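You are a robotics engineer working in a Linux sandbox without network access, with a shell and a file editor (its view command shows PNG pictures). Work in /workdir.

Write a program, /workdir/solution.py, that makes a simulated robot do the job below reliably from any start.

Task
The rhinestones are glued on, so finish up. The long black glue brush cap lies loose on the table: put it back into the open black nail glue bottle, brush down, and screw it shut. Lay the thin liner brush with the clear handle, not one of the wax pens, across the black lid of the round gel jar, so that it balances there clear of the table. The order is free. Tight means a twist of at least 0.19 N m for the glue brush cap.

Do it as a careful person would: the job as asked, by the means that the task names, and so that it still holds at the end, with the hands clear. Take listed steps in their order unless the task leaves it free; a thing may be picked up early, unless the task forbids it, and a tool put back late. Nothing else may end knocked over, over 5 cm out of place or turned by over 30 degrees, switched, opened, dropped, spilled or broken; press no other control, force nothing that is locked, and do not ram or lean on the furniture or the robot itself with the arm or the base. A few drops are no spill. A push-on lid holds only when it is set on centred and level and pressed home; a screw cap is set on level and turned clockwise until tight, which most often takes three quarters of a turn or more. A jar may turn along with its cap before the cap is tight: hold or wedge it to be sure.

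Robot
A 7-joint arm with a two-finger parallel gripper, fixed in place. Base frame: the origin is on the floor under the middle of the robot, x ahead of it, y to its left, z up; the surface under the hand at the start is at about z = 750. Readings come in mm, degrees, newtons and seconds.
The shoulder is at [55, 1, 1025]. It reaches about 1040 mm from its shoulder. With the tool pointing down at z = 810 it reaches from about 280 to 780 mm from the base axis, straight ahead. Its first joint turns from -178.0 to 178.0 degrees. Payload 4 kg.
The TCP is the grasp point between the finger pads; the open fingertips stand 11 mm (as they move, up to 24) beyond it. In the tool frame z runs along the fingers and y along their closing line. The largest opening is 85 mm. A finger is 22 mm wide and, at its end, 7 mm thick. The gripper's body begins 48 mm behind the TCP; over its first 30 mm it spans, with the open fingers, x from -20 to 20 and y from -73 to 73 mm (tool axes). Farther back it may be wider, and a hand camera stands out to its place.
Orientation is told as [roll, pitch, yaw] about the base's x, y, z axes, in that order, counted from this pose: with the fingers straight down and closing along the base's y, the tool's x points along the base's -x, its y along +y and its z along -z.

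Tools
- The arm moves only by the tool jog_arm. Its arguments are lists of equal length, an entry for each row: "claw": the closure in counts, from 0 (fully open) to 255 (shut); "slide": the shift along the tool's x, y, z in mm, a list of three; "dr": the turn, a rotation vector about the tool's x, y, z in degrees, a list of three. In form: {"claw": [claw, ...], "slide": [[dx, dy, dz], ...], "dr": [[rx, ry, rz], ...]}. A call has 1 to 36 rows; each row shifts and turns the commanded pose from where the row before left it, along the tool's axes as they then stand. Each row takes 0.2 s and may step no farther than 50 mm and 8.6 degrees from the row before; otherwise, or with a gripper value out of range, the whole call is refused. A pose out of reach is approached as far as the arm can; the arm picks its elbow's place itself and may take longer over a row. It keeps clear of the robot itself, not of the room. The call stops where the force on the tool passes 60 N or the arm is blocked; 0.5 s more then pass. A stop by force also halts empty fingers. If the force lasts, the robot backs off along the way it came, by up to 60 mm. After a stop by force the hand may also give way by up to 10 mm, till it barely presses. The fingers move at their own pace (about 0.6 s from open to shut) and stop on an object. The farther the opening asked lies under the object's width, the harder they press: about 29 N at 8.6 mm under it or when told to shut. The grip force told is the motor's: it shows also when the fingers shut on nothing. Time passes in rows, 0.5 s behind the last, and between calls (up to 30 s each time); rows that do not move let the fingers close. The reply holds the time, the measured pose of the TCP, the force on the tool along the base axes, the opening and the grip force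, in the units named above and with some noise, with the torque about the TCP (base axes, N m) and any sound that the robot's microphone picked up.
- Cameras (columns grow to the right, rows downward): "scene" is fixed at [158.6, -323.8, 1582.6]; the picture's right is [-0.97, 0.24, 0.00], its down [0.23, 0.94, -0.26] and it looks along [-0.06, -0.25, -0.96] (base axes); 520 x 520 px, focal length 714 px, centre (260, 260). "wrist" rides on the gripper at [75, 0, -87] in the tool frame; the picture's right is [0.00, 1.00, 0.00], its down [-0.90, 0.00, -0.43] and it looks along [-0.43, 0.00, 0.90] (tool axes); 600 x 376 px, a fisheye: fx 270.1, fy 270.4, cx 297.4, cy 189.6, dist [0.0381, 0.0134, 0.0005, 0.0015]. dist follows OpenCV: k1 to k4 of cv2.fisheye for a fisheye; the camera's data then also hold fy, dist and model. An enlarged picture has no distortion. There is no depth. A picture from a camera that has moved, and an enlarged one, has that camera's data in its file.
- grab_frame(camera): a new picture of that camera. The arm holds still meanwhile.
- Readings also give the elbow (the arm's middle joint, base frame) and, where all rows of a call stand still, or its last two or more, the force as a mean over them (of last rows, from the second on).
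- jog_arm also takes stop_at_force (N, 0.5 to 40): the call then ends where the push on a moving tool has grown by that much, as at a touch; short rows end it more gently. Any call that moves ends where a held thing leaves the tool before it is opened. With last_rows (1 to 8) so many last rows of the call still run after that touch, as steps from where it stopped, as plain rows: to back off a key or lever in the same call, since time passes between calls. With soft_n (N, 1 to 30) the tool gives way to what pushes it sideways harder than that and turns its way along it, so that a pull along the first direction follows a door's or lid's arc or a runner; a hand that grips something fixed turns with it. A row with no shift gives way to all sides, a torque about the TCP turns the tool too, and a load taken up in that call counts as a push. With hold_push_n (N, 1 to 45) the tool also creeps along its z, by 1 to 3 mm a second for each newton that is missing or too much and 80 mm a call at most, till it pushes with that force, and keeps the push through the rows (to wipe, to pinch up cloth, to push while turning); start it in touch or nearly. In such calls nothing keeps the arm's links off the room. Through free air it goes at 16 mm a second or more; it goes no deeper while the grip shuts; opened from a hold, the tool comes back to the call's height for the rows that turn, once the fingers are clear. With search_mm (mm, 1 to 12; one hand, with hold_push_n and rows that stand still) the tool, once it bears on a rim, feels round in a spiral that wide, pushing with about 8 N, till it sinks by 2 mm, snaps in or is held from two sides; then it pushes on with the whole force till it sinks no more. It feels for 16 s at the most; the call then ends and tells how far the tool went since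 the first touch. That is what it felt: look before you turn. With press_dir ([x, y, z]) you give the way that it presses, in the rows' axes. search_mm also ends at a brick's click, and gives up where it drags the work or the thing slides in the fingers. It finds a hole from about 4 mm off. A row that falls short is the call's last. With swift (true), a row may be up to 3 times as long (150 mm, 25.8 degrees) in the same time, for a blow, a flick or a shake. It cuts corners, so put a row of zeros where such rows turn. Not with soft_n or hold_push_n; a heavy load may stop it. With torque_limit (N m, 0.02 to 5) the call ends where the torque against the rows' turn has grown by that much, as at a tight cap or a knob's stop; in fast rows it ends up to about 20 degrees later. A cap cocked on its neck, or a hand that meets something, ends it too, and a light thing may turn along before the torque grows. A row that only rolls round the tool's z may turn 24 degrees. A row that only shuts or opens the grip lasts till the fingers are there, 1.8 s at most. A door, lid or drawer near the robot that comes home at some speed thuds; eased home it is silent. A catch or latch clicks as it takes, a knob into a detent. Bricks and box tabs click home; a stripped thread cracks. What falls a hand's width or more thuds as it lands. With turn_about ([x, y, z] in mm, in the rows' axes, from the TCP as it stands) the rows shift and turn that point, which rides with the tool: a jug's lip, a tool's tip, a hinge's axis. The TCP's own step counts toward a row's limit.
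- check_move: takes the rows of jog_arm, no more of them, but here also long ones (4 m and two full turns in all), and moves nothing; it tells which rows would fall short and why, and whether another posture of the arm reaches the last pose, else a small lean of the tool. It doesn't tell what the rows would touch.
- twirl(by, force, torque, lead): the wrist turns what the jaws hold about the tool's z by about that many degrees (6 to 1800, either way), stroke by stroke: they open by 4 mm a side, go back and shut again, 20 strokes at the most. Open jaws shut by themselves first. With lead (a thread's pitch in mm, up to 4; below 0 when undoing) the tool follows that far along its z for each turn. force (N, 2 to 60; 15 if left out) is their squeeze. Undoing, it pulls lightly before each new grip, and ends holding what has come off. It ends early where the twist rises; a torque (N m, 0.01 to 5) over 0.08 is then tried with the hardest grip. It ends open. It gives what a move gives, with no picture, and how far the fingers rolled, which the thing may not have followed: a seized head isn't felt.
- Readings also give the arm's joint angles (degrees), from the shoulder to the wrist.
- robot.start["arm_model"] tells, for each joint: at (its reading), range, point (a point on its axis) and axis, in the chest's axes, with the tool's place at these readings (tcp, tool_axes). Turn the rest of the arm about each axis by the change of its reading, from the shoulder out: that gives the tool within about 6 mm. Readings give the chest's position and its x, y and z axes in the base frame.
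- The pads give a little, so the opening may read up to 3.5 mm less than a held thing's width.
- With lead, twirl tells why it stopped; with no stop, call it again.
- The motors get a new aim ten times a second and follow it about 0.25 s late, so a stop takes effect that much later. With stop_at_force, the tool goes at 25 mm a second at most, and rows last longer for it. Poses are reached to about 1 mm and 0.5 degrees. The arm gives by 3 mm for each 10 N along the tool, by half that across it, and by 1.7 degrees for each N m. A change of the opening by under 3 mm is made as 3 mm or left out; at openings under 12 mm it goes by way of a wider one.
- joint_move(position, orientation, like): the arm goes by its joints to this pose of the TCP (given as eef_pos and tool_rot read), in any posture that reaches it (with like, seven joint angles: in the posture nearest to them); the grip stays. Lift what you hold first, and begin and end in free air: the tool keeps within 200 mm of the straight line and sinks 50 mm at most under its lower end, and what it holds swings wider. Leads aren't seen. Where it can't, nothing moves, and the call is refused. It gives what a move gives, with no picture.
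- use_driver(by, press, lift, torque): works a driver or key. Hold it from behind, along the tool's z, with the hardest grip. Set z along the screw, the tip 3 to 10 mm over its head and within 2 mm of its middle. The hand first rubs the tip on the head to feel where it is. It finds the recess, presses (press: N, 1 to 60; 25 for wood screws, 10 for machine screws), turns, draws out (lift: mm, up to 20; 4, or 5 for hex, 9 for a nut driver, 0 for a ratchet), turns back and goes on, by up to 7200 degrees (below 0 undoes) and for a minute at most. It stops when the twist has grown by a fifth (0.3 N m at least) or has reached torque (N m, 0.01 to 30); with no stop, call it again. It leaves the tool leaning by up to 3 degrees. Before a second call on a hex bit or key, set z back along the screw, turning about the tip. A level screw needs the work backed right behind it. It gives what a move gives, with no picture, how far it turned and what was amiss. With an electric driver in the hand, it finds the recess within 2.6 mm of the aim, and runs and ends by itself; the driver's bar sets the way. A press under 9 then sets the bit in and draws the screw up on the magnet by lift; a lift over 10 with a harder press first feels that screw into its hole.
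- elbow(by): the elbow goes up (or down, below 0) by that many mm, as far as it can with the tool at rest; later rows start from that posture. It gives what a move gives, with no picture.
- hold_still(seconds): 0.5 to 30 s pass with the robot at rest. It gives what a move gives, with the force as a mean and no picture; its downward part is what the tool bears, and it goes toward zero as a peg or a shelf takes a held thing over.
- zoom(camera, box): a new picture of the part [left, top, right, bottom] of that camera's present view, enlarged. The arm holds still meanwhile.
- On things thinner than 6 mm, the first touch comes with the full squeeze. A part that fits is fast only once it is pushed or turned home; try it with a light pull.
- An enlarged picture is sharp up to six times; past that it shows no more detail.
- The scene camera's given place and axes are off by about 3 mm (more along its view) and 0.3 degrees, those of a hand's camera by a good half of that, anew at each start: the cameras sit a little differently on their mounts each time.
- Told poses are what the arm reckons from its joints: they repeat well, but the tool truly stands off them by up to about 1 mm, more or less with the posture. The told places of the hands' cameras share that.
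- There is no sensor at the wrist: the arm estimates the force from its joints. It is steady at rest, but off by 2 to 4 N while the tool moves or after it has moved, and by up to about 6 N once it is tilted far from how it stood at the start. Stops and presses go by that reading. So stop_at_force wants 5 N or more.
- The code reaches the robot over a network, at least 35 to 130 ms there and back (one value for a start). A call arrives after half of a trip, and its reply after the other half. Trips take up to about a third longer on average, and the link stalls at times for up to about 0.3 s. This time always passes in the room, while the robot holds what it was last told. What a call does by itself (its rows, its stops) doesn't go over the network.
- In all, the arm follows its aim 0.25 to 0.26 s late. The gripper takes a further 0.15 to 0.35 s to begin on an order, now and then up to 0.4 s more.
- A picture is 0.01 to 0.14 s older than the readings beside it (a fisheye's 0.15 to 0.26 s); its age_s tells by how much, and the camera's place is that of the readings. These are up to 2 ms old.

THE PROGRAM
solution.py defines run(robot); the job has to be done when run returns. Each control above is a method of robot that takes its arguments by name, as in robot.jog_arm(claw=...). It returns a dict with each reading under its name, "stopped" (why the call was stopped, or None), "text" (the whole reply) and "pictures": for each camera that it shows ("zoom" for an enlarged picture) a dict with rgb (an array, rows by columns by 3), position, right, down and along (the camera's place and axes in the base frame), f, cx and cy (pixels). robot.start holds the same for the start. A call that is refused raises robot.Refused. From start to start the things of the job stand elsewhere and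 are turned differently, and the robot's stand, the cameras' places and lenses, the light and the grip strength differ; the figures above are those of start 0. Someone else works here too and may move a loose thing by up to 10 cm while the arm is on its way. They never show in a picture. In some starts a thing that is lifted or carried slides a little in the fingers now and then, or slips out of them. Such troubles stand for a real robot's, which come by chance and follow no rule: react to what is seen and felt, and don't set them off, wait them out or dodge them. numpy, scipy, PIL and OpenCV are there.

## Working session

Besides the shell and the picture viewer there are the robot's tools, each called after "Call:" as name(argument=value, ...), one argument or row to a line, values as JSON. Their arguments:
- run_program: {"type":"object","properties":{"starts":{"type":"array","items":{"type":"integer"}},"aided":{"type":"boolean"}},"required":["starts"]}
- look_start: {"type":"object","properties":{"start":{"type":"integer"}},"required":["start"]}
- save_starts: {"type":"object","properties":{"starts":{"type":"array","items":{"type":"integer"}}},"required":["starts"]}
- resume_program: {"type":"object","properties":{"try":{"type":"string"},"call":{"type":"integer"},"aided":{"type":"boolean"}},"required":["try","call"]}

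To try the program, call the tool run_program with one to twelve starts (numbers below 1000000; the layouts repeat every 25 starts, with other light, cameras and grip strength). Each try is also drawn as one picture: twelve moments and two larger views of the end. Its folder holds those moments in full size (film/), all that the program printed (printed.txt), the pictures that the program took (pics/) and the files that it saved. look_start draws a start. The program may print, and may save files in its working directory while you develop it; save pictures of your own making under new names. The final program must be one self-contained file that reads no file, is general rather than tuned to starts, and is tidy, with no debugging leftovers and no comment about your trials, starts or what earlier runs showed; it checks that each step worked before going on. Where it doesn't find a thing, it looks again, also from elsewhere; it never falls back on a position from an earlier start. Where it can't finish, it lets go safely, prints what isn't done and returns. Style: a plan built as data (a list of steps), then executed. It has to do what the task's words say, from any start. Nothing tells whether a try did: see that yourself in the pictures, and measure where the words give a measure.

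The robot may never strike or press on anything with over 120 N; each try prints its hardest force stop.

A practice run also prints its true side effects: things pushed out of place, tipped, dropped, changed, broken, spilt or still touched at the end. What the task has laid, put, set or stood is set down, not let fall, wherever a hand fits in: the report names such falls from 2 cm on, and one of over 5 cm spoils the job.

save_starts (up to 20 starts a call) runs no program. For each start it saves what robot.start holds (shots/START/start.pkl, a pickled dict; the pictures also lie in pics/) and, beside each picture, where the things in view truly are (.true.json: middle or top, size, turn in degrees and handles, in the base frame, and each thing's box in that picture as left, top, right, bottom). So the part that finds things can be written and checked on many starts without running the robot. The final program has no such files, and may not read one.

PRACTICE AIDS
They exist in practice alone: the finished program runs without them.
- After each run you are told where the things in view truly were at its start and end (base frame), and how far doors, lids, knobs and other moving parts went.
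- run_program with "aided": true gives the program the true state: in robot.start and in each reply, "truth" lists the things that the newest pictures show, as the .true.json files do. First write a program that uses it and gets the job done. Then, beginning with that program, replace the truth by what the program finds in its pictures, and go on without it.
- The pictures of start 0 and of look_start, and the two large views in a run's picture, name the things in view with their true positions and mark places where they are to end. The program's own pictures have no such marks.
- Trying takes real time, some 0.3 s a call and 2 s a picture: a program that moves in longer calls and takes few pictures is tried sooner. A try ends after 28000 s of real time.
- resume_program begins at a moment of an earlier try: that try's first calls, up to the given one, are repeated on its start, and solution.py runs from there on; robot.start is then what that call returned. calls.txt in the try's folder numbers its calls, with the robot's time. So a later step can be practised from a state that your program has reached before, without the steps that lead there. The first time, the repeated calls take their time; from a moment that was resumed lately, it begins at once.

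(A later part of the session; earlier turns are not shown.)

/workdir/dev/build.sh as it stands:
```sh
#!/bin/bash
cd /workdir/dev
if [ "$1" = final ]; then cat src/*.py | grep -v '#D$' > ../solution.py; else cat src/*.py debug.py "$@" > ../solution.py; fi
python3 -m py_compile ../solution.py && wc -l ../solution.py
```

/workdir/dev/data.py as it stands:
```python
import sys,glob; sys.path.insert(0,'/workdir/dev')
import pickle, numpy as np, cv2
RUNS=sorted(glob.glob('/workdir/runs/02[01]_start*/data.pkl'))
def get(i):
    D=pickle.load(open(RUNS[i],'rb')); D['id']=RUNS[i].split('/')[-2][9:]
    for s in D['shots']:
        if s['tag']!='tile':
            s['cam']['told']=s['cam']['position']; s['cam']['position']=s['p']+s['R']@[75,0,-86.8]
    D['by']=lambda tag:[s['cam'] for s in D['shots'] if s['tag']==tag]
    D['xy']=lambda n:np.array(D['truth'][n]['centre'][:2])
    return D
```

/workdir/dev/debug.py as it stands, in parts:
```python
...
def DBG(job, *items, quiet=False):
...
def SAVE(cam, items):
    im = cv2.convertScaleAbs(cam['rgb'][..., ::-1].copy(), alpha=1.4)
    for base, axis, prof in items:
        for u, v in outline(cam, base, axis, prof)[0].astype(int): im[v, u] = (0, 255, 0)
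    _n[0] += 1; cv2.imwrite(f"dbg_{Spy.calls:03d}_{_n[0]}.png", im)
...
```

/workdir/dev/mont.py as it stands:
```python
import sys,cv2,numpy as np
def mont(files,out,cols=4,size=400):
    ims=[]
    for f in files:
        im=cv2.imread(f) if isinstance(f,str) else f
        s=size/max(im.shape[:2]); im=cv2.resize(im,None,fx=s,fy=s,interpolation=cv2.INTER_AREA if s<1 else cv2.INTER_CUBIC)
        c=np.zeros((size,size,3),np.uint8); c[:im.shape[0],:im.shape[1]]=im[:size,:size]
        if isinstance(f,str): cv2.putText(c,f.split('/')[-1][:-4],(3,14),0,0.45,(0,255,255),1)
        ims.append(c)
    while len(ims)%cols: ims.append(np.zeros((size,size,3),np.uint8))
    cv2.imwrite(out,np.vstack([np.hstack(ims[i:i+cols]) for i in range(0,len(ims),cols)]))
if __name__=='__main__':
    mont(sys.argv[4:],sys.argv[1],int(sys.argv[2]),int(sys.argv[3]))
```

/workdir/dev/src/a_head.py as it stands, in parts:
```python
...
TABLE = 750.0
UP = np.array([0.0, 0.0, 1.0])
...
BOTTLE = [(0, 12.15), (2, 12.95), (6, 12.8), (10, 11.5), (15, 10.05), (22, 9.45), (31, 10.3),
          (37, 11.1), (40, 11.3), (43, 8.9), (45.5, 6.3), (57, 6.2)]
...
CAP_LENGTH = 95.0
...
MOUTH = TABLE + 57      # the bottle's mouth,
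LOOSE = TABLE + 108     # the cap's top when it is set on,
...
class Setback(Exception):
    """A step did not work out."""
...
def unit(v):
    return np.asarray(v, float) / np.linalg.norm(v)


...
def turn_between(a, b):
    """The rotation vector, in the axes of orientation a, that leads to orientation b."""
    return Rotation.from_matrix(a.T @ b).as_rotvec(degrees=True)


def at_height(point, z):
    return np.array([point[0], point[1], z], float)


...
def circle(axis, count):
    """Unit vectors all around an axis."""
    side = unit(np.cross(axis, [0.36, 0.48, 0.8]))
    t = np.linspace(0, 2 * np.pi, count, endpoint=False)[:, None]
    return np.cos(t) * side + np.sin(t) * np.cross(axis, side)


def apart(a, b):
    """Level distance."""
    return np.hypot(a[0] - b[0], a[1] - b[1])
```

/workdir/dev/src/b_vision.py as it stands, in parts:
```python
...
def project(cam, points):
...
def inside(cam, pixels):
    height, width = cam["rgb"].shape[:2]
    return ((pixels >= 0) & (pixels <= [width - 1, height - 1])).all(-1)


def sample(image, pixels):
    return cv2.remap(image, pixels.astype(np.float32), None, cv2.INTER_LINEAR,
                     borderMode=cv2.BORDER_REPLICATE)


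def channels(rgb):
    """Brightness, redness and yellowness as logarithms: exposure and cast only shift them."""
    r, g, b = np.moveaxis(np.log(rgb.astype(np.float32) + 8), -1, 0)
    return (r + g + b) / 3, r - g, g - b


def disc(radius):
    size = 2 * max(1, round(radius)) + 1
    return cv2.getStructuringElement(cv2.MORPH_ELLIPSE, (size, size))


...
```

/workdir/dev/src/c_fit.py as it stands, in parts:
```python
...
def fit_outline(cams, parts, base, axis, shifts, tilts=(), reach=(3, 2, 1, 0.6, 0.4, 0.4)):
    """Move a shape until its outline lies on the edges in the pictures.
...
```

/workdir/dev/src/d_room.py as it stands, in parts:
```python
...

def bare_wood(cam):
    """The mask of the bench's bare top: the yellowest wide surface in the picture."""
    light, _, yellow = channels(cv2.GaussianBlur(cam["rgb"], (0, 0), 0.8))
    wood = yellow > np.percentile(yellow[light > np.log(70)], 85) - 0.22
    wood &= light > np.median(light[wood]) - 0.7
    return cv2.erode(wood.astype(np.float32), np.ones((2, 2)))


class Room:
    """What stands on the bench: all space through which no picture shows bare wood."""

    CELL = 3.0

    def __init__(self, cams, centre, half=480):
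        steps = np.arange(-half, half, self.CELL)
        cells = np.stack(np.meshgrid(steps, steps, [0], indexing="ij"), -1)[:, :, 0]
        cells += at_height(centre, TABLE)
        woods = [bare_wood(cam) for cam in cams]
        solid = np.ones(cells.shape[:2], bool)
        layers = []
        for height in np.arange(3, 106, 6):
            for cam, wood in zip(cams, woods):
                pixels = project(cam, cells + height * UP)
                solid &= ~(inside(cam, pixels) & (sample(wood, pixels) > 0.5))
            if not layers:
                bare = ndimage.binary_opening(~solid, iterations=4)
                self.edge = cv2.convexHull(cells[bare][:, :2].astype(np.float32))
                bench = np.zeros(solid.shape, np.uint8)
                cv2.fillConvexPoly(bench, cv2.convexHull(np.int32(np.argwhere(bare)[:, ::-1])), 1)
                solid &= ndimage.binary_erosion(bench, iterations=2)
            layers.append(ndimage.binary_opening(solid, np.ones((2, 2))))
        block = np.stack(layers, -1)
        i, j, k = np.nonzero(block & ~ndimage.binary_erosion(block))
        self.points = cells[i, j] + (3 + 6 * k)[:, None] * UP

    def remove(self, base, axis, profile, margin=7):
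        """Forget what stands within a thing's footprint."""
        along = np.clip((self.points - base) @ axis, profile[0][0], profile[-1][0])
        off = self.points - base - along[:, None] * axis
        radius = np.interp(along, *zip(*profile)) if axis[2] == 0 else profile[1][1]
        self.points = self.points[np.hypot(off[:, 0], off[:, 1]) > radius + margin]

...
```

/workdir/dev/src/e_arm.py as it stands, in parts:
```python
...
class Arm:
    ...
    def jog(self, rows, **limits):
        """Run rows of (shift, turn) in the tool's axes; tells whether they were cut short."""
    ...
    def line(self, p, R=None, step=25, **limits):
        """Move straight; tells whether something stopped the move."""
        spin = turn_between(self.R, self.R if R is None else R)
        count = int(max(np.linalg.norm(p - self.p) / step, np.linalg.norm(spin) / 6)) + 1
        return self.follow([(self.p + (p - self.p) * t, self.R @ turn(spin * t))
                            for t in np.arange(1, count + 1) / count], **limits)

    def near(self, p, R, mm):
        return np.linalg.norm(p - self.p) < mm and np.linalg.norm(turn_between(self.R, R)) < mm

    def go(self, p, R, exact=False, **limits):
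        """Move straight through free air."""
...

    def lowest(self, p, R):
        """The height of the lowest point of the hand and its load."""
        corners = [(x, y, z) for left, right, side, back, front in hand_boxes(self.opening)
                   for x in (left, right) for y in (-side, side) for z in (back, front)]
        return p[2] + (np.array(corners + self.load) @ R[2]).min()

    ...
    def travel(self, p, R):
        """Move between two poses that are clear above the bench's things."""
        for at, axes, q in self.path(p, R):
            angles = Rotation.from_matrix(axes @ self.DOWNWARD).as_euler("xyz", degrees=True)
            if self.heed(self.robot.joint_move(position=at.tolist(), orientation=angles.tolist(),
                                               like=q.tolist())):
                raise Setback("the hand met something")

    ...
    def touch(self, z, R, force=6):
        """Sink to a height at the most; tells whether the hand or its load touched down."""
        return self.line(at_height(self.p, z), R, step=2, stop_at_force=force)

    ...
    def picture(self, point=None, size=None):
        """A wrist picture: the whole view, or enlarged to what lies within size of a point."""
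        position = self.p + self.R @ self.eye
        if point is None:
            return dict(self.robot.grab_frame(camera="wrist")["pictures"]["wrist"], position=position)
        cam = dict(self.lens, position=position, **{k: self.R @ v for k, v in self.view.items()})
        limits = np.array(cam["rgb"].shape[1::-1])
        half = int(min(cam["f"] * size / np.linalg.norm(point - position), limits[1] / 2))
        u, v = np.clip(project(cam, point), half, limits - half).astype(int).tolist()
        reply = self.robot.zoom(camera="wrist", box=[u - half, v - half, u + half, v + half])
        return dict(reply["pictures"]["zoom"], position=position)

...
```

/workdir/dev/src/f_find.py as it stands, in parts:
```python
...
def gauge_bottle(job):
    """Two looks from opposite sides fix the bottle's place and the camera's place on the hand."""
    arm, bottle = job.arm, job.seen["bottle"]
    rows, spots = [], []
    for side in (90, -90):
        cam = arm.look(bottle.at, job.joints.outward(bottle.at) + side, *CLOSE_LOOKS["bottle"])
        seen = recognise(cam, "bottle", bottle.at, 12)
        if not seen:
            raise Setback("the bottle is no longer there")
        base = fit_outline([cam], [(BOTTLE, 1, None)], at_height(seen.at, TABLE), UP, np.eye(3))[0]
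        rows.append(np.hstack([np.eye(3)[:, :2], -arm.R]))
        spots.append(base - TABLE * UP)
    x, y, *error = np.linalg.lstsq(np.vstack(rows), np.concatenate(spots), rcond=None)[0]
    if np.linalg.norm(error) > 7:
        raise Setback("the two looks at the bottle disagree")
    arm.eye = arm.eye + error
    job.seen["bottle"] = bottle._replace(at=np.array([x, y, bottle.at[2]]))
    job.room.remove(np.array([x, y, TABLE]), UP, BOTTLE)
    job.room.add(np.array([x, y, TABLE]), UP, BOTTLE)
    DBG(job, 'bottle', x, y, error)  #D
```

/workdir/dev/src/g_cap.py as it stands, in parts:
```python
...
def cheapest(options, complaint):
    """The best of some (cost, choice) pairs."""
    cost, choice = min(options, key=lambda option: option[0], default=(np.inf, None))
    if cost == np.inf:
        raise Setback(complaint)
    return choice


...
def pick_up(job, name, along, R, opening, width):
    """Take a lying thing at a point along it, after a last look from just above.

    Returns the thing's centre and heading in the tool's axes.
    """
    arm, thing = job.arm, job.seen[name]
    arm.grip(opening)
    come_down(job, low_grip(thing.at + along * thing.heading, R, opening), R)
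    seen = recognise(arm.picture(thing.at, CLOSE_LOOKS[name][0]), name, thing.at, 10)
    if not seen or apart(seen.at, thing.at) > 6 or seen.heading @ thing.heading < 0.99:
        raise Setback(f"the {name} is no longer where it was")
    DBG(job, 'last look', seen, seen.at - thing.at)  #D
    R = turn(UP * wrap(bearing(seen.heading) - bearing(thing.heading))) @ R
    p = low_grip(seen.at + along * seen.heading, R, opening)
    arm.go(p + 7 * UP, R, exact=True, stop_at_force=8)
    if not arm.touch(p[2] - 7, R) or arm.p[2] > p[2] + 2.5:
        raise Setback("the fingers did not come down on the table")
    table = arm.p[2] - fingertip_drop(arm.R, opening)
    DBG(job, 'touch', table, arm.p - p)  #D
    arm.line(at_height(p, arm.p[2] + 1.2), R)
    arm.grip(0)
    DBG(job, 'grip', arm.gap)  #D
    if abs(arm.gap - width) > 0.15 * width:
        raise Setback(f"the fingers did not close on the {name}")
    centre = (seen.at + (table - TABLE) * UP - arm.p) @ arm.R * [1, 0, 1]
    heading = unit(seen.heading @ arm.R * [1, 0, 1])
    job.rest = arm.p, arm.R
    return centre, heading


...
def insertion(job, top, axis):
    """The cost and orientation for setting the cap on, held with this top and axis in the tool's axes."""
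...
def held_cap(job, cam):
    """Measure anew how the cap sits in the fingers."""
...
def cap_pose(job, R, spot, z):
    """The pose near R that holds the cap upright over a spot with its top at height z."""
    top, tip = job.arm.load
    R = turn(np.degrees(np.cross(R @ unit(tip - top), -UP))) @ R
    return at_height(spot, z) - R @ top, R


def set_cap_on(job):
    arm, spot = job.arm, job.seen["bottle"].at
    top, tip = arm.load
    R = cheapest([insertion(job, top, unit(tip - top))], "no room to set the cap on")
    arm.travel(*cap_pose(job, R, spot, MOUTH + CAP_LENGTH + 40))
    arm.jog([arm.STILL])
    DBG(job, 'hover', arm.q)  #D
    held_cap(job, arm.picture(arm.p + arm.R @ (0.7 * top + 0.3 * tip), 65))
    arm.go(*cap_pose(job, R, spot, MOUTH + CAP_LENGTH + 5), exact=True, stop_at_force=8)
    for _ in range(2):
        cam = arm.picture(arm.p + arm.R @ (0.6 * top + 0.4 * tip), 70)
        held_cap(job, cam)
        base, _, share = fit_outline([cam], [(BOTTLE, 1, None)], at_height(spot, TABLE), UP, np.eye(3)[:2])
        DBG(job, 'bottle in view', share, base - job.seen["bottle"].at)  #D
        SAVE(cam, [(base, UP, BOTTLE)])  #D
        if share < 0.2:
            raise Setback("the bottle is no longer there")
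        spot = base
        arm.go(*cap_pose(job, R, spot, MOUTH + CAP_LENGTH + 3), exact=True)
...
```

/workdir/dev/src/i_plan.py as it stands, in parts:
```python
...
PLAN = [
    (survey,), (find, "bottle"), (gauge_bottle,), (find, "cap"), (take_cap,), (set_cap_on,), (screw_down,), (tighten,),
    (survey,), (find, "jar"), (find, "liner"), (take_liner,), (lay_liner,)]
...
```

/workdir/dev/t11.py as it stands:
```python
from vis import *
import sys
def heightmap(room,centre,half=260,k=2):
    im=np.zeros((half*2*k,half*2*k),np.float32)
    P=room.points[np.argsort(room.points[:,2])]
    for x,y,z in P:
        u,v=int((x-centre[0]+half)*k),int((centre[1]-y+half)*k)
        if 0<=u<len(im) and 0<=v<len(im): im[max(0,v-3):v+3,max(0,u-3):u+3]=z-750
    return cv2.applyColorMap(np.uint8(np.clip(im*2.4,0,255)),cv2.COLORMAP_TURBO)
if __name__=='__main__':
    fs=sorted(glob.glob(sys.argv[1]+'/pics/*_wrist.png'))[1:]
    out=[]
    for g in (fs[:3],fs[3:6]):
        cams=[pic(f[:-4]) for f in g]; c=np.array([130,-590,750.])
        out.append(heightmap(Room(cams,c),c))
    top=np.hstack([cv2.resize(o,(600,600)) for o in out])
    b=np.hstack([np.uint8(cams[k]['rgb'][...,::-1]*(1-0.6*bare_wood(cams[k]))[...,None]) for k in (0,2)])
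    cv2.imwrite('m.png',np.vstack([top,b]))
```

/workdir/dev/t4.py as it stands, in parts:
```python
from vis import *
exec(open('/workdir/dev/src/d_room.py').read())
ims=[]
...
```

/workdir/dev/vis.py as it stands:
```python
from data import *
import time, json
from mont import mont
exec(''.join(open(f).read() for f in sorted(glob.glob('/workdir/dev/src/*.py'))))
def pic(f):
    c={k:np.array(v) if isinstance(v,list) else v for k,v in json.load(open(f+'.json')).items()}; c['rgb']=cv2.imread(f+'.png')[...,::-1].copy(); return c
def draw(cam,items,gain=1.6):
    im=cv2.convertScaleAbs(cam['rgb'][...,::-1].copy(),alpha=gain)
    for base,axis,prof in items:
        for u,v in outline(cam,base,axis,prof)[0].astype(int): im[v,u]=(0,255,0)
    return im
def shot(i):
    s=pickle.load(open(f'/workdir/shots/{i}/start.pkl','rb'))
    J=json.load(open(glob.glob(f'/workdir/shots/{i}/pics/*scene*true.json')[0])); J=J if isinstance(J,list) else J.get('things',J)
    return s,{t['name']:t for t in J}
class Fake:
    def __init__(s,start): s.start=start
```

View /workdir/dev/m.png

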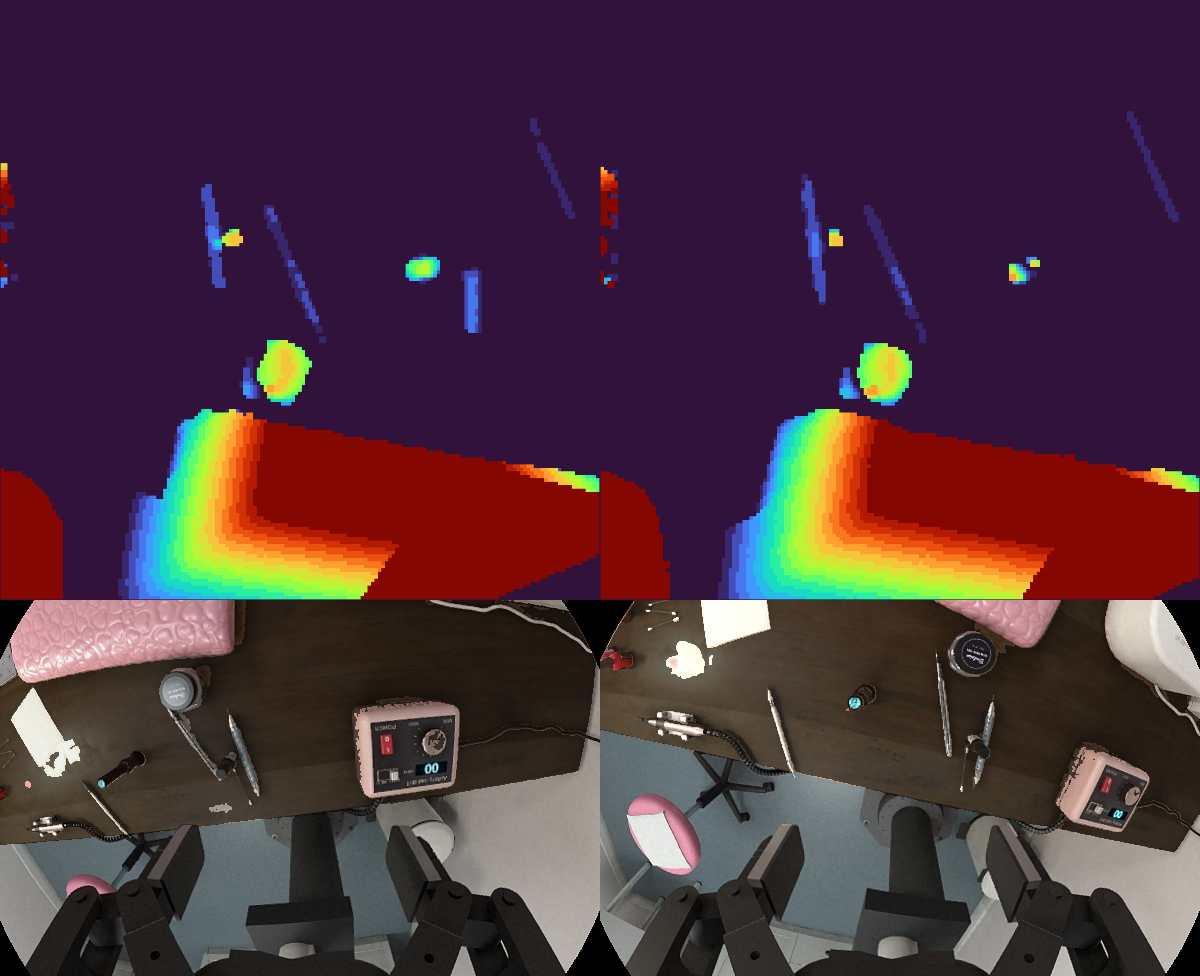

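```bash
cd /workdir/dev; cat > t12.py <<'EOF'
from t11 import *
import vis
def mk(th):
    def bw(cam):
        light, _, yellow = channels(cv2.GaussianBlur(cam["rgb"], (0, 0), 0.7))
        wood = yellow > np.percentile(yellow[light > np.log(70)], 85) - 0.22
        wood &= light > np.median(light[wood]) - 0.9
        if th: wood &= light > cv2.morphologyEx(light, cv2.MORPH_CLOSE, disc(10)) - th
        return cv2.erode(wood.astype(np.float32), np.ones((2, 2)))
    return bw
rows=[]
for i in (0,3,5,7,10,11):
    D=get(i); T=D['truth']; row=[]
    if i==0: print(T['primer bottle'],T['primer brush cap'],T['quilted arm rest'])
    for th in (0,0.5,0.35,0.25):
        vis.bare_wood=mk(th); c=np.r_[(D['xy']('gel jar lid')+D['xy']('primer bottle')+D['xy']('nail glue bottle'))/3,750]
        room=Room(D['by']('wide'),c); im=heightmap(room,c,150,2)
        for n,r in (('primer bottle',T['primer bottle']['size'][0]/2),('nail glue bottle',13),('gel jar lid',29)):
            x,y=D['xy'](n); cv2.circle(im,(int((x-c[0]+150)*2),int((c[1]-y+150)*2)),int(2*r),(255,255,255),1)
        row.append(cv2.resize(im,(300,300),interpolation=cv2.INTER_AREA))
    rows.append(np.vstack(row))
cv2.imwrite('m.png',np.hstack(rows))
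EOF
python3 t12.py
```

```text
{'name': 'primer bottle', 'centre': [394.0, -360.0, 774.0], 'size': [20.0, 20.0, 49.0], 'yaw': 53.0, 'tilt': 0, 'foot_top_z': [750.0, 799.0]} {'name': 'primer brush cap', 'centre': [394.0, -360.0, 787.0], 'size': [16.0, 16.0, 62.0], 'yaw': 53.0, 'tilt': 0, 'foot_top_z': [756.0, 818.0]} {'name': 'quilted arm rest', 'centre': [677.0, -443.0, 772.0], 'corners': [[477.0, -489.0, 757.0], [565.0, -614.0, 757.0], [877.0, -397.0, 757.0], [790.0, -272.0, 757.0]], 'top_z': 796.0}
```

View /workdir/dev/m.png

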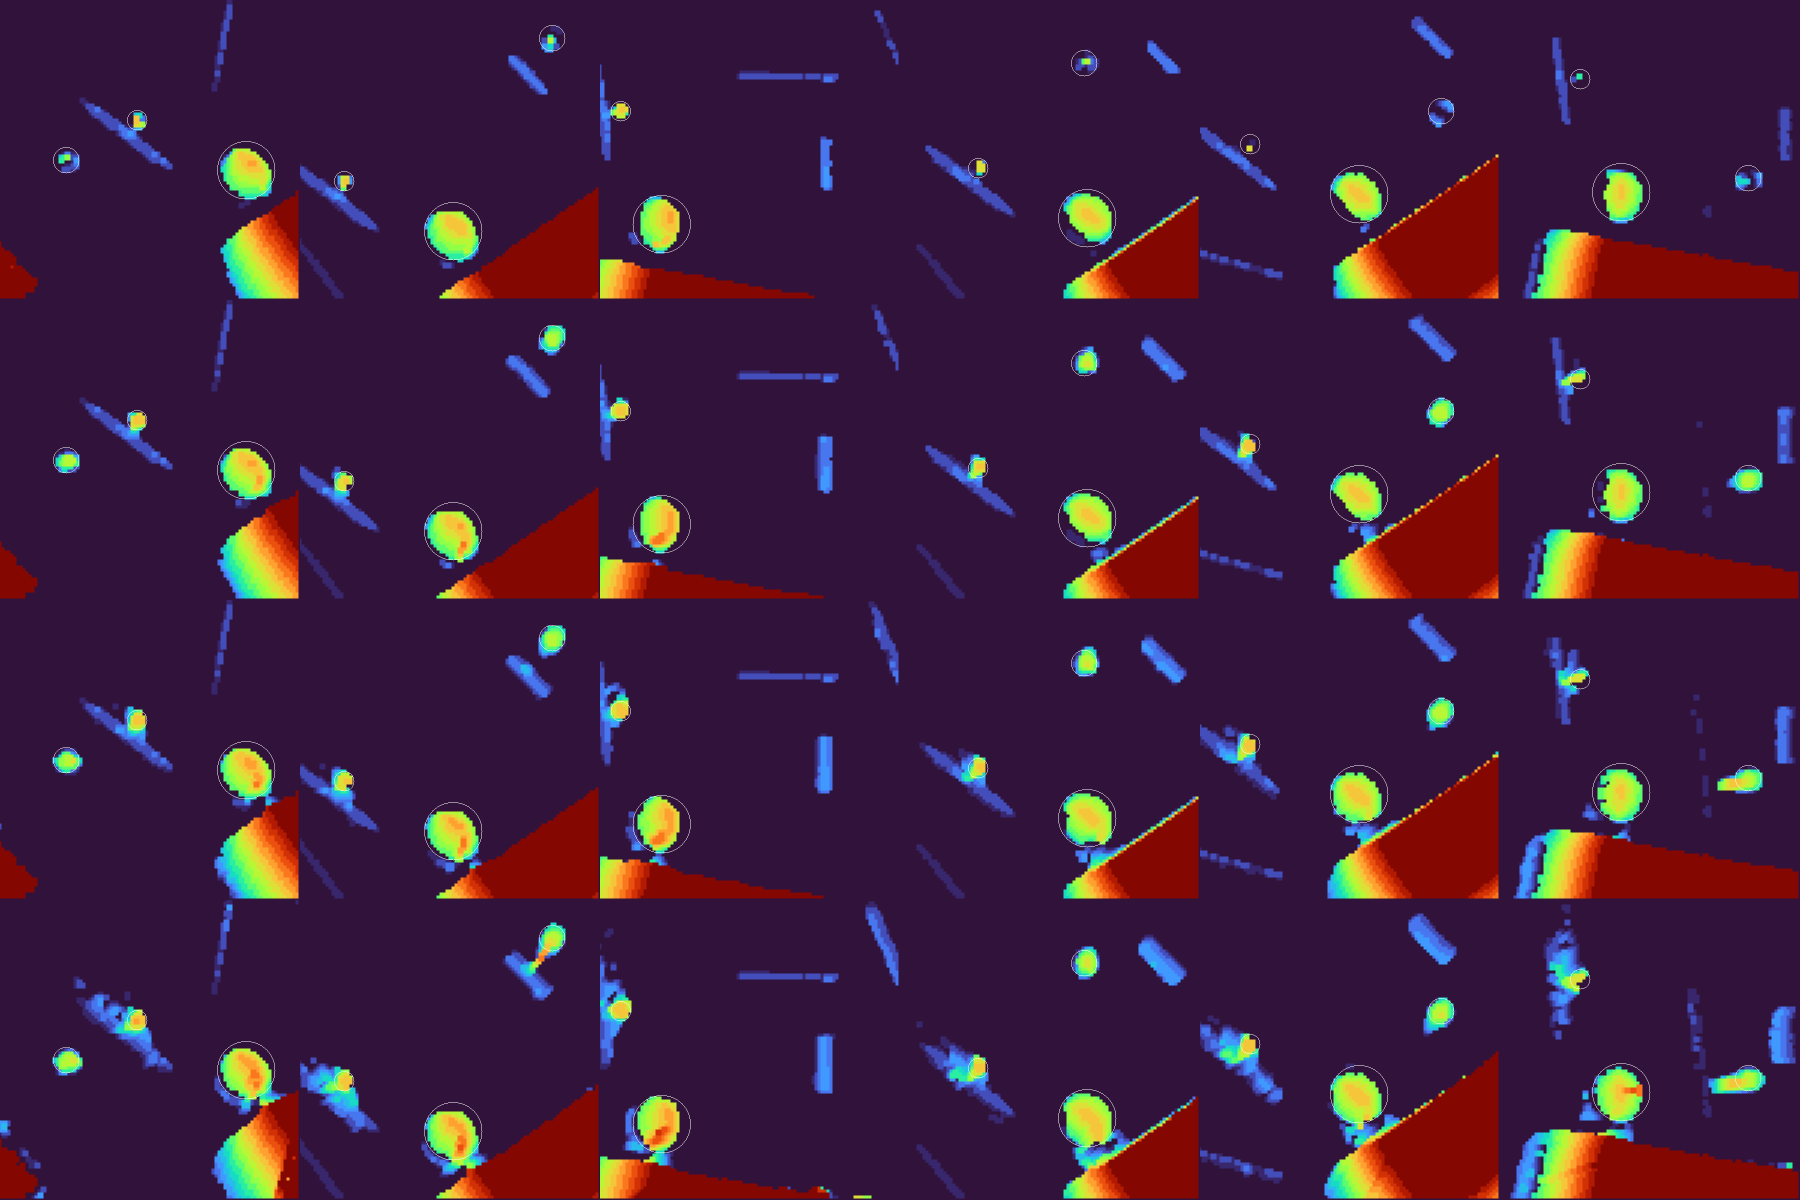

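```bash
cd /workdir; for r in 013 014 015 016 017 018; do echo == $r; grep -v "^go\|^grip" runs/${r}_start0/printed.txt | cut -c1-230 | tail -14; done
```

```text
== 013
  File "solution.py", line 131, in run
    a.go(a.p,a.R@rv([0,0,-160]),ang=20); sync(a); a.go([237,-566.5,842],down(265),ang=20); sync(a); a.go([237,-566.5,842],down(265))
                                                  ~~~~^^^^^^^^^^^^^^^^^^^^^^^^^^^^^^^^^^^
  File "solution.py", line 27, in go
    o=s.take(s.r.jog_arm(claw=[s.claw]*len(sl[i:i+36]),slide=sl[i:i+36],dr=dr[i:i+36],**k))
             ~~~~~~~~~~~^^^^^^^^^^^^^^^^^^^^^^^^^^^^^^^^^^^^^^^^^^^^^^^^^^^^^^^^^^^^^^^^^^
           ~~~~~~~~~~~~^^
Refused: row 1 steps farther than a row can; nothing moved
== 014
8 [237.1, -566.3, 840.9] [-0.7, 1.1, 6.5] [0.13, 0.27, -0.02] None     nail g [239.0, -563.0, 779.0] -132.0 1 [750.0, 807.0] | glue b [239.0, -563.0, 804.0] 62.0 1 [756.0, 851.0]
8 [237.8, -566.2, 840.8] [-0.6, 2.4, 6.4] [0.0, 0.05, 0.06] None     nail g [241.0, -564.0, 779.0] -135.0 1 [750.0, 807.0] | glue b [241.0, -564.0, 803.0] 42.0 1 [756.0, 851.0]
8 [239.4, -566.3, 840.6] [0.7, 0.1, 7.5] [0.0, -0.17, -0.07] None     nail g [243.0, -565.0, 778.0] -153.0 0 [750.0, 807.0] | glue b [243.0, -566.0, 803.0] 22.0 0 [756.0, 851.0]
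8 [239.2, -567.2, 840.4] [1.8, 1.8, 8.2] [-0.05, 0.0, 0.06] None     nail g [243.0, -568.0, 778.0] -173.0 0 [750.0, 807.0] | glue b [243.0, -568.0, 803.0] 2.0 0 [756.0, 851.0]
8 [239.3, -567.2, 840.4] [1.2, 0.0, 7.3] [-0.13, -0.16, 0.02] None     nail g [242.0, -569.0, 778.0] 167.0 0 [750.0, 807.0] | glue b [242.0, -569.0, 803.0] -18.0 0 [756.0, 851.0]
15 [239.9, -568.5, 840.5] [0.4, 3.3, 15.4] [-0.28, -0.02, -0.09] None     nail g [242.0, -572.0, 778.0] 150.0 0 [750.0, 807.0] | glue b [242.0, -572.0, 803.0] -38.0 0 [756.0, 851.0]
15 [239.1, -569.5, 840.5] [1.3, 0.7, 14.4] [-0.12, 0.23, 0.08] None     nail g [240.0, -573.0, 778.0] 130.0 0 [750.0, 807.0] | glue b [240.0, -573.0, 803.0] -58.0 0 [756.0, 851.0]
20 [239.3, -570.4, 840.4] [1.1, 2.5, 19.6] [-0.29, 0.24, -0.03] None     nail g [239.0, -575.0, 778.0] 112.0 0 [750.0, 807.0] | glue b [239.0, -574.0, 803.0] -78.0 0 [756.0, 851.0]
20 [239.0, -570.7, 840.3] [-0.5, 1.0, 19.7] [-0.26, 0.18, -0.02] None     nail g [237.0, -575.0, 778.0] 93.0 0 [750.0, 807.0] | glue b [237.0, -575.0, 803.0] -98.0 1 [755.0, 851.0]
25 [238.8, -571.6, 840.2] [0.3, 0.6, 25.4] [-0.14, 0.22, -0.12] None     nail g [236.0, -575.0, 778.0] 74.0 1 [750.0, 807.0] | glue b [236.0, -575.0, 803.0] -118.0 1 [755.0, 851.0]
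25 [238.3, -572.2, 840.3] [-0.1, 0.2, 22.6] [-0.24, 0.41, -0.01] None     nail g [234.0, -575.0, 778.0] 55.0 1 [750.0, 807.0] | glue b [234.0, -574.0, 803.0] -138.0 1 [755.0, 851.0]
30 [237.7, -573.1, 839.7] [-1.0, -0.6, 29.5] [-0.1, 0.47, -0.03] None     nail g [234.0, -574.0, 778.0] 39.0 1 [750.0, 807.0] | glue b [233.0, -574.0, 803.0] -157.0 1 [755.0, 851.0]
35 [238.6, -574.3, 836.0] [-0.4, -0.7, 32.7] [0.01, 0.36, 0.08] None     nail g [234.0, -574.0, 778.0] 33.0 1 [749.0, 807.0] | glue b [234.0, -573.0, 803.0] -162.0 1 [755.0, 851.0]
40 [238.3, -575.5, 830.5] [-2.5, 0.5, 37.8] [-0.06, 0.1, 0.12] None     nail g [234.0, -573.0, 778.0] 25.0 1 [749.0, 807.0] | glue b [234.0, -573.0, 803.0] -171.0 1 [755.0, 851.0]
== 015
free 0.08 [-0.2, -0.1, -119.9] [-0.14, 0.12, -0.09] stopped in row 3: the torque grew by the amount asked; the commanded pose is now the measured one
('rel', 175.0, 'b', [241.0, -569.0, 779.0], 167.0, 1, 'cap', -18.0, [756.0, 851.0])
10 0.04 [242.2, -569.8, 841.8] [0.1, 0.0, -95.7] [-0.5, -0.2, -1.2] [0.1, -0.1, 0.06] stopped in row 2: the torque grew by the amount asked; the commanded p('rel', 174.0, 'b', [242.0, -569.0, 779.0], 167.0, 0, 'cap', -19.0, [756.0
10 0.06 [243.2, -570.9, 842.1] [0.3, -0.2, -111.0] [-0.9, 0.7, 0.7] [-0.14, -0.02, -0.02] stopped in row 8: the torque grew by the amount asked; the commanded p('rel', 174.0, 'b', [243.0, -570.0, 779.0], 152.0, 0, 'cap', -34.0, [7
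10 0.08 [244.2, -571.5, 842.0] [0.1, -0.2, -117.2] [-0.3, 0.9, 0.4] [-0.11, 0.06, 0.01] stopped in row 4: the torque grew by the amount asked; the commanded p('rel', 174.0, 'b', [244.0, -571.0, 779.0], 146.0, 0, 'cap', -40.0, [756
10 0.12 [244.9, -572.6, 841.9] [0.2, -0.1, -127.3] [0.1, 1.0, 0.6] [-0.2, 0.11, 0.08] stopped in row 5: the torque grew by the amount asked; the commanded p('rel', 174.0, 'b', [245.0, -572.0, 779.0], 136.0, 0, 'cap', -50.0, [756.0
20 0.08 [245.6, -573.1, 841.9] [0.4, -0.4, -130.7] [0.8, -0.1, -1.5] [-0.07, 0.11, 0.01] stopped in row 3: the torque grew by the amount asked; the commanded p('rel', 171.0, 'b', [245.0, -573.0, 779.0], 135.0, 0, 'cap', -54.0, [75
20 0.12 [246.5, -574.2, 841.8] [0.1, -0.4, -137.0] [0.7, 0.5, 1.0] [-0.08, 0.09, 0.03] stopped in row 4: the torque grew by the amount asked; the commanded p('rel', 171.0, 'b', [246.0, -574.0, 779.0], 129.0, 0, 'cap', -60.0, [756.
20 0.16 [247.5, -577.6, 841.8] [0.6, -0.5, -157.2] [-0.8, 3.0, 21.5] [0.15, 0.3, 0.0] ('rel', 170.0, 'b', [248.0, -577.0, 778.0], 110.0, 0, 'cap', -80.0, [755.0, 851.0])
20 0.2 [246.8, -578.1, 841.8] [1.0, 0.0, -177.3] [-0.5, 1.0, 19.6] [0.08, 0.14, 0.03] ('rel', 169.0, 'b', [247.0, -578.0, 778.0], 91.0, 0, 'cap', -100.0, [755.0, 851.0])
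28 0.12 [247.2, -578.5, 841.9] [0.8, -0.1, -178.4] [0.1, 0.9, 1.2] [-0.13, 0.04, -0.04] stopped in row 2: the torque grew by the amount asked; the commanded p('rel', 167.0, 'b', [248.0, -579.0, 778.0], 92.0, 0, 'cap', -101.0, [756
28 0.16 [247.7, -582.5, 841.8] [1.0, -0.1, 171.8] [1.5, 1.3, 2.4] [-0.16, 0.16, -0.04] stopped in row 5: the torque grew by the amount asked; the commanded p('rel', 168.0, 'b', [248.0, -583.0, 778.0], 82.0, 0, 'cap', -110.0, [756.
28 0.2 [248.0, -583.4, 841.7] [1.0, -0.2, 164.4] [0.0, 2.0, 0.1] [-0.06, 0.01, 0.1] stopped in row 4: the torque grew by the amount asked; the commanded p('rel', 167.0, 'b', [248.0, -584.0, 778.0], 75.0, 0, 'cap', -118.0, [756.0, 
28 0.24 [250.1, -586.1, 841.2] [1.1, 0.6, 144.6] [-0.9, 5.2, 27.8] [0.24, 0.05, -0.02] ('rel', 166.0, 'b', [250.0, -587.0, 778.0], 57.0, 0, 'cap', -137.0, [755.0, 851.0])
== 016
('rel', 175.0, 'b', [241.0, -568.0], 167.0, 0, 'cap', -18.0, [756.0, 851.0])
10 [241.5, -569.8, 874.7] [-0.3, 0.6, 114.3] [0.4, 0.4, 9.7] 12.9 ('rel', 174.0, 'b', [242.0, -569.0], 159.0, 0, 'cap', -27.0, [756.0, 851.0])
20 [242.2, -571.4, 874.4] [-0.4, 1.1, 98.6] [-0.7, 1.4, 18.4] 12.9 ('rel', 170.0, 'b', [243.0, -571.0], 147.0, 1, 'cap', -43.0, [755.0, 851.0])
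30 [243.0, -573.2, 874.1] [-0.9, 1.4, 82.4] [0.8, 1.7, 31.3] 13.6 ('rel', 167.0, 'b', [244.0, -572.0], 135.0, 1, 'cap', -58.0, [755.0, 851.0])
35 [243.7, -574.8, 874.1] [-1.6, 1.1, 66.6] [1.9, 3.2, 34.9] 13.1 ('rel', 164.0, 'b', [245.0, -574.0], 123.0, 1, 'cap', -73.0, [755.0, 851.0])
40 [242.6, -575.4, 874.3] [-2.0, 0.7, 50.3] [-1.0, 3.6, 38.6] 9.2 ('rel', 164.0, 'b', [246.0, -575.0], 116.0, 1, 'cap', -80.0, [755.0, 850.0])
45 [243.6, -576.2, 873.9] [-2.1, 0.4, 34.6] [1.1, 3.2, 45.6] 9.2 ('rel', 163.0, 'b', [246.0, -577.0], 106.0, 1, 'cap', -91.0, [755.0, 850.0])
45 [244.3, -576.6, 873.8] [-2.4, -0.3, 18.7] [0.2, 2.9, 45.2] 9.7 ('rel', 161.0, 'b', [247.0, -578.0], 94.0, 1, 'cap', -105.0, [755.0, 850.0])
== 017
('rel', 166.0, 'b', [243.0, -572.0], 161.0, 1, 'cap', -33.0, [755.0, 851.0])
('rel', 166.0, 'b', [243.0, -573.0], 154.0, 0, 'cap', -40.0, [755.0, 850.0])
('rel', 164.0, 'b', [244.0, -573.0], 148.0, 1, 'cap', -48.0, [755.0, 851.0])
('rel', 162.0, 'b', [244.0, -573.0], 140.0, 1, 'cap', -58.0, [755.0, 850.0])
('rel', 163.0, 'b', [244.0, -573.0], 139.0, 0, 'cap', -58.0, [756.0, 851.0])
== 018
0 24 0.10- 0.08S 0.10S 0.12S 0.14S 0.16- 0.14S 0.16- 0.14- 0.12- 0.10- 0.08- 0.06S 0.08- 0.06S 0.08S 0.10- 0.08S 0.10S 0.12- ('rel', 218.0, 'b', [235.0, -562.0], -113.0, 0, 'cap', 105.0, [760.0, 855.0])
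1 24 0.10- 0.08S 0.10- 0.08S 0.10- 0.08S 0.10S 0.12- 0.10- 0.08S 0.10- 0.08- 0.06- 0.04S 0.06S 0.08- 0.06S 0.08- ('rel', 306.0, 'b', [235.0, -562.0], -124.0, 0, 'cap', -178.0, [757.0, 852.0])
2 24 0.06- 0.04S 0.06S 0.08- 0.06S 0.08S 0.10S 0.12- 0.10- 0.08S 0.10S 0.12S 0.14S 0.16S 0.18S 0.20- 0.18- 0.16S 0.18- 0.16S 0.18S 0.20- 0.18S 0.20S 0.22- 0.20S ('rel', 167.0, 'b', [235.0, -562.0], 96.0, 0, 'cap', -97.0, [756.0, 8
3 24 0.22- 0.20S 0.22S 0.24S 0.26- 0.24- 0.22S 0.24- 0.22S 0.24- 0.22- 0.20S 0.22- 0.20S 0.22- 0.20S 0.22- ('rel', 167.0, 'b', [234.0, -562.0], 180.0, 0, 'cap', -13.0, [756.0, 851.0])
4 24 0.20- 0.18S 0.20S 0.22S 0.24- 0.22S 0.24- 0.22S 0.24- 0.22S 0.24- 0.22- 0.20S 0.22- 0.20- 0.18S 0.20S 0.22S 0.24S 0.26- 0.24- ('rel', 166.0, 'b', [234.0, -559.0], -99.0, 0, 'cap', 67.0, [756.0, 851.0])
5 12 0.22- 0.20- 0.18- 0.16- 0.14- 0.12S 0.14- 0.12S 0.14- 0.12S 0.14- 0.12S 0.14- 0.12S 0.14- 0.12S 0.14S 0.16- 0.14S 0.16S ('rel', 167.0, 'b', [234.0, -559.0], -16.0, 0, 'cap', 151.0, [756.0, 851.0])
6 12 0.18S 0.20- 0.18- 0.16- 0.14S 0.16- 0.14S 0.16- 0.14- 0.12- 0.10- 0.08S 0.10S 0.12- 0.10S 0.12S 0.14- 0.12- 0.10- ('rel', 167.0, 'b', [232.0, -557.0], 53.0, 0, 'cap', -140.0, [756.0, 851.0])
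7 24 0.08S 0.10S 0.12S 0.14S 0.16S 0.18S 0.20S 0.22S 0.24- 0.22S 0.24- 0.22- 0.20S 0.22- 0.20S 0.22- 0.20S 0.22- 0.20S 0.22S 0.24- 0.22- 0.20- ('rel', 167.0, 'b', [231.0, -555.0], 133.0, 0, 'cap', -60.0, [756.0, 851.0])
8 24 0.18S 0.20- 0.18S 0.20S 0.22S 0.24- 0.22S 0.24S 0.26- 0.24S 0.26S 0.28- 0.26- 0.24- 0.22- 0.20S 0.22S 0.24- 0.22S 0.24- ('rel', 167.0, 'b', [233.0, -555.0], -150.0, 0, 'cap', 17.0, [756.0, 851.0])
```

```bash
cd /workdir/dev; python3 - <<'EOF'
d=open('src/d_room.py').read()
i=d.index('def bare_wood'); j=d.index('    def remove(')
d=d[:i]+'''def bare_wood(cam):
    """The mask of the bench's bare top: the yellowest wide surface, without its darker mirror images."""
    light, _, yellow = channels(cv2.GaussianBlur(cam["rgb"], (0, 0), 0.7))
    wood = yellow > np.percentile(yellow[light > np.log(70)], 85) - 0.22
    wood &= light > np.median(light[wood]) - 0.9
    wood &= light > cv2.morphologyEx(light, cv2.MORPH_CLOSE, disc(10)) - 0.45
    return cv2.erode(wood.astype(np.float32), np.ones((2, 2)))


class Room:
    """What stands on the bench: all space through which no picture shows bare wood."""

    CELL = 3.0
    ARM_REST = 51       # the height taken for very wide things, whose outline does not tell it

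    def __init__(self, cams, centre, half=480):
        steps = np.arange(-half, half, self.CELL)
        cells = np.stack(np.meshgrid(steps, steps, [0], indexing="ij"), -1)[:, :, 0]
        cells += at_height(centre, TABLE)
        woods = [bare_wood(cam) for cam in cams]
        heights = np.arange(3, 84, 6)
        block = np.ones((*cells.shape[:2], len(heights)), bool)
        for layer, height in enumerate(heights):
            for cam, wood in zip(cams, woods):
                pixels = project(cam, cells + height * UP)
                block[inside(cam, pixels) & (sample(wood, pixels) > 0.5), layer:] = False
        bare = ndimage.binary_opening(~block[..., 0], iterations=4)
        self.edge = cv2.convexHull(cells[bare][:, :2].astype(np.float32))
        bench = np.zeros(bare.shape, np.uint8)
        cv2.fillConvexPoly(bench, cv2.convexHull(np.int32(np.argwhere(bare)[:, ::-1])), 1)
        block &= ndimage.binary_erosion(bench, iterations=2)[..., None]
        block = ndimage.binary_opening(block, np.ones((2, 2, 1)))
        labels = ndimage.label(ndimage.binary_opening(block[..., 0], disc(10)))[0]
        wide = (labels > 0) & (np.bincount(labels.ravel())[labels] * self.CELL ** 2 > 35000)
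        block[..., heights > self.ARM_REST] &= ~ndimage.binary_dilation(wide, disc(6))[..., None]
        i, j, k = np.nonzero(block & ~ndimage.binary_erosion(block))
        self.points = cells[i, j] + heights[k, None] * UP

'''+d[j:]
open('src/d_room.py','w').write(d)
s=open('src/e_arm.py').read()
i=s.index('    def near(self'); j=s.index('    def lowest(')
s=s[:i]+'''    def go(self, p, R, within=2.0, **limits):
        """Move straight through free air, and again while the hand ends too far beside the place."""
        for _ in range(3):
            if self.line(p, R, **limits):
                raise Setback("the hand met something")
            if within < 2: DBG(None, '      go', self.p - p, turn_between(R, self.R), quiet=True)  #D
            if apart(self.p, p) < within and abs(self.p[2] - p[2]) < 2:
                return
        if np.linalg.norm(self.p - p) > 3:
            raise Setback("the arm did not get there")

'''+s[j:]
s=s.replace('''            return dict(self.robot.grab_frame(camera="wrist")["pictures"]["wrist"], position=position)
''','''            reply = self.robot.grab_frame(camera="wrist")
            return dict(reply["pictures"]["wrist"], position=position, tool=self.R)
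''')
open('src/e_arm.py','w').write(s)
f=open('src/f_find.py').read()
f=f.replace('''    arm.eye = arm.eye + error
''','''    arm.eye = arm.eye + error
    job.views = [dict(cam, position=cam["position"] + cam["tool"] @ error) for cam in job.views]
    job.room = Room(job.views, job.centre)
''')
open('src/f_find.py','w').write(f)
for n in ('src/g_cap.py','src/h_liner.py'):
    g=open(n).read().replace('exact=True','within=0.7'); 
    g=g.replace("(0.7 * top + 0.3 * tip), 65)","(0.7 * top + 0.3 * tip), 45)").replace("(0.6 * top + 0.4 * tip), 70)","(0.6 * top + 0.4 * tip), 50)")
    open(n,'w').write(g)
EOF
python3 t11.py ../runs/024_start0
cat > x2.py <<'EOF'
def set_cap_on(job):
    arm, spot = job.arm, job.seen["bottle"].at
    top, tip = arm.load
    R = cheapest([insertion(job, top, unit(tip - top))], "no room to set the cap on")
    arm.travel(*cap_pose(job, R, spot, MOUTH + CAP_LENGTH + 40)); arm.jog([arm.STILL])
    held_cap(job, arm.picture(arm.p + arm.R @ (0.7 * top + 0.3 * tip), 45))
    fwd=unit(R[:,2]*[1,1,0]); side=np.cross(UP,fwd)
    for a,b in ((0,0),(1,0),(-1,0),(0,1),(0,-1),(1.7,0),(-1.7,0),(0,1.7),(0,-1.7),(2.5,0),(-2.5,0),(0,2.5),(0,-2.5),(3.5,0),(0,3.5)):
        arm.line(*cap_pose(job, R, spot, MOUTH + CAP_LENGTH + 5),step=5)
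        cam = arm.picture(arm.p + arm.R @ (0.6 * top + 0.4 * tip), 50)
        held_cap(job, cam)
        base, _, share = fit_outline([cam], [(BOTTLE, 1, None)], at_height(spot, TABLE), UP, np.eye(3)[:2])
        DBG(job, 'bottle moved', share, (base - spot)@fwd, (base-spot)@side); spot=base
        if share<0.15: return
        aim=spot+a*fwd+b*side
        arm.line(*cap_pose(job, R, aim, MOUTH + CAP_LENGTH + 3))
        p,R2=cap_pose(job, R, aim, LOOSE)
        st=arm.line(p+8*UP,R2,step=3,stop_at_force=6)
        if not st: st=arm.touch(p[2]-6,R2)
        e=arm.p-p
        cam=arm.picture(at_height(spot, LOOSE - 40), 50); SAVE(cam,[])
        DBG(job,'PECK',a,b,st,'err',e@fwd,e@side,'z',e[2])
    raise SystemExit
PLAN[5]=(set_cap_on,)
EOF
./build.sh x2.py
```

```text
1149 ../solution.py
```

Call:
run_program(
  starts=[3],
  aided=true,
)

```text
start 3: the program crashed; ended at 106 s after 56 calls; force stops 0; side effects: glue bottle was pushed out of place; glue bottle/cap is still touched; picture: runs/025_start3/film.png
truly, at the start (base frame, mm): nail glue bottle middle [198.0, -598.0, 778.0], turned 167.0 degrees; liner brush middle [81.0, -524.0, 755.0], turned -67.0 degrees; gel jar lid middle [66.0, -596.0, 789.0], turned 0.0 degrees; primer brush cap middle [25.0, -483.0, 787.0], turned 8.0 degrees; primer bottle middle [25.0, -483.0, 774.0], turned 8.0 degrees; blue wax pen middle [6.0, -483.0, 756.0], turned 97.0 degrees; cotton swab middle [21.0, -436.0, 752.0], turned 102.0 degrees; builder gel jar middle [66.0, -596.0, 770.0], turned 0.0 degrees; drill power switch middle [-182.0, -493.0, 822.0], turned to -13.0 degrees (shut -13.0, open 13.0); direction slider middle [-190.0, -453.0, 825.0], slid to 0.0 (shut 0.0, open 14.0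); glue brush cap middle [230.0, -517.0, 759.0], turned 0.0 degrees; speed dial middle [-241.0, -492.0, 826.0], turned to 0.0 degrees (shut 0.0, open 270.0); pearl wax pen middle [299.0, -430.0, 755.0], turned -67.0 degrees; nail drill control box middle [-220.0, -475.0, 785.0], turned 0.0 degrees; coiled cord middle [111.0, -355.0, 678.0]; quilted arm rest middle [166.0, -742.0, 772.0]
truly, at the end (base frame, mm): nail glue bottle middle [198.0, -597.0, 829.0], turned 167.0 degrees; liner brush middle [81.0, -524.0, 755.0], turned -67.0 degrees; gel jar lid middle [66.0, -596.0, 789.0], turned 0.0 degrees; glue brush cap middle [199.0, -597.0, 861.0], turned -18.0 degrees; builder gel jar middle [66.0, -596.0, 770.0], turned 0.0 degrees; quilted arm rest middle [166.0, -742.0, 772.0]; primer brush cap middle [25.0, -483.0, 787.0], turned 8.0 degrees; pearl wax pen middle [299.0, -430.0, 755.0], turned -67.0 degrees; primer bottle middle [25.0, -483.0, 774.0], turned 8.0 degrees; paper towel middle [410.0, -619.0, 751.0], its own corners [[481.0, -656.0, 750.0], [481.0, -656.0, 751.0], [377.0, -691.0, 751.0], [377.0, -691.0, 750.0]], 53% lying open; blue wax pen middle [6.0, -483.0, 756.0], turned 97.0 degrees; cotton swab middle [21.0, -436.0, 752.0], turned 102.0 degrees; coiled cord middle [111.0, -355.0, 678.0]; rhinestone tray middle [450.0, -755.0, 754.0], turned 0.0 degrees; practice nail middle [415.0, -845.0, 786.0], turned 90.0 degrees; gold nail stand middle [415.0, -845.0, 768.0], turned 90.0 degrees
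truly, parts that move: drill power switch turns from -13 (shut) to 13 (open) degrees: -13 at the start, -13 to -13 on the way, -13 at the end; direction slider slides from 0 (shut) to 14 (open) mm: 0 at the start, 0 to 0 on the way, 0 at the end; speed dial turns from 0 (shut) to 270 (open) degrees: 0 at the start, 0 to 0 on the way, 0 at the end; ninety second button slides from 0 (shut) to 2 (open) mm: -0 at the start, -0 to -0 on the way, -0 at the end; sixty second button slides from 0 (shut) to 2 (open) mm: -0 at the start, -0 to -0 on the way, -0 at the end; sanding band turns from 0 (shut) to 360 (open) degrees: -0 at the start, -0 to -0 on the way, -0 at the end
  0 -- survey 
  9 -- find bottle  C[230, -517, 759]t90 B[198, -598]y167t0
 13   recognise bottle <[196.95 -597.31 780.00] 0.0 s0.91>  C[230, -517, 759]t90 B[198, -598]y167t0
 13 -- gauge_bottle 
 16   recognise bottle <[197.95 -597.71 780.00] 0.0 s0.88>  C[230, -517, 759]t90 B[198, -598]y167t0
 19   recognise bottle <[195.75 -597.31 780.00] 0.0 s0.90>  C[230, -517, 759]t90 B[198, -598]y167t0
 19 bottle 197.65 -597.29 [-0.40 -0.47 1.63] 
 19 -- find cap 
 22   recognise cap <[229.15 -534.21 759.00] 89.0 s0.76>  C[230, -517, 759]t90 B[198, -598]y167t0
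 22 -- take_cap 
 22 cap grip 13 5.00 6.08 
 26   recognise cap <[228.95 -535.21 759.00] 89.0 s0.66>  C[230, -517, 759]t90 B[198, -598]y167t0
 26 last look <[228.95 -535.21 759.00] 89.0 s0.66> [-0.20 -1.00 0.00] 
 27       go [0.28 0.49 -0.27] [0.08 0.30 -0.20] 
 28 touch 749.08 [0.58 -0.21 -1.87] 
 30 grip 18.00 
 32 -- set_cap_on 
 42 held 0.77 [-2.22 -0.03 1.26] [-2.35 -0.50 -0.39] 18.00  C[198, -597, 893]t0 B[198, -598]y167t0 rel175
 44 held 0.83 [-0.25 0.25 0.21] [-0.27 0.27 -0.03] 18.00  C[198, -596, 862]t1 B[198, -598]y167t0 rel175
 44 bottle moved 0.30 0.30 0.03 
 48 PECK 0 0 True err 0.40 -0.11 z 1.99  C[198, -597, 814]t1 B[198, -598]y167t0 rel175
 50 held 0.84 [0.08 -0.18 0.02] [0.09 -0.12 0.16] 18.00  C[198, -596, 861]t1 B[198, -598]y167t0 rel175
 50 bottle moved 0.24 0.13 0.11 
 54 PECK 1 0 True err -0.79 -0.40 z -1.56  C[198, -597, 810]t1 B[198, -597]y167t1 rel175
 56 held 0.71 [0.28 -0.01 -0.58] [0.16 0.28 -2.67] 18.00  C[199, -597, 861]t1 B[198, -597]y167t1 rel175
 56 bottle moved 0.09 3.54 -0.86 
 56 -- screw_down 
cpu 12 calls 56
Traceback (most recent call last):
  File "solution.py", line 1124, in run
    try: _run(Spy(robot))
         ~~~~^^^^^^^^^^^^
  File "solution.py", line 1075, in run
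    action(job, *arguments)
    ~~~~~~^^^^^^^^^^^^^^^^^
  File "solution.py", line 951, in screw_down
    arm, top = job.arm, job.seen["sticker"].at
                        ~~~~~~~~^^^^^^^^^^^
KeyError: 'sticker'
```

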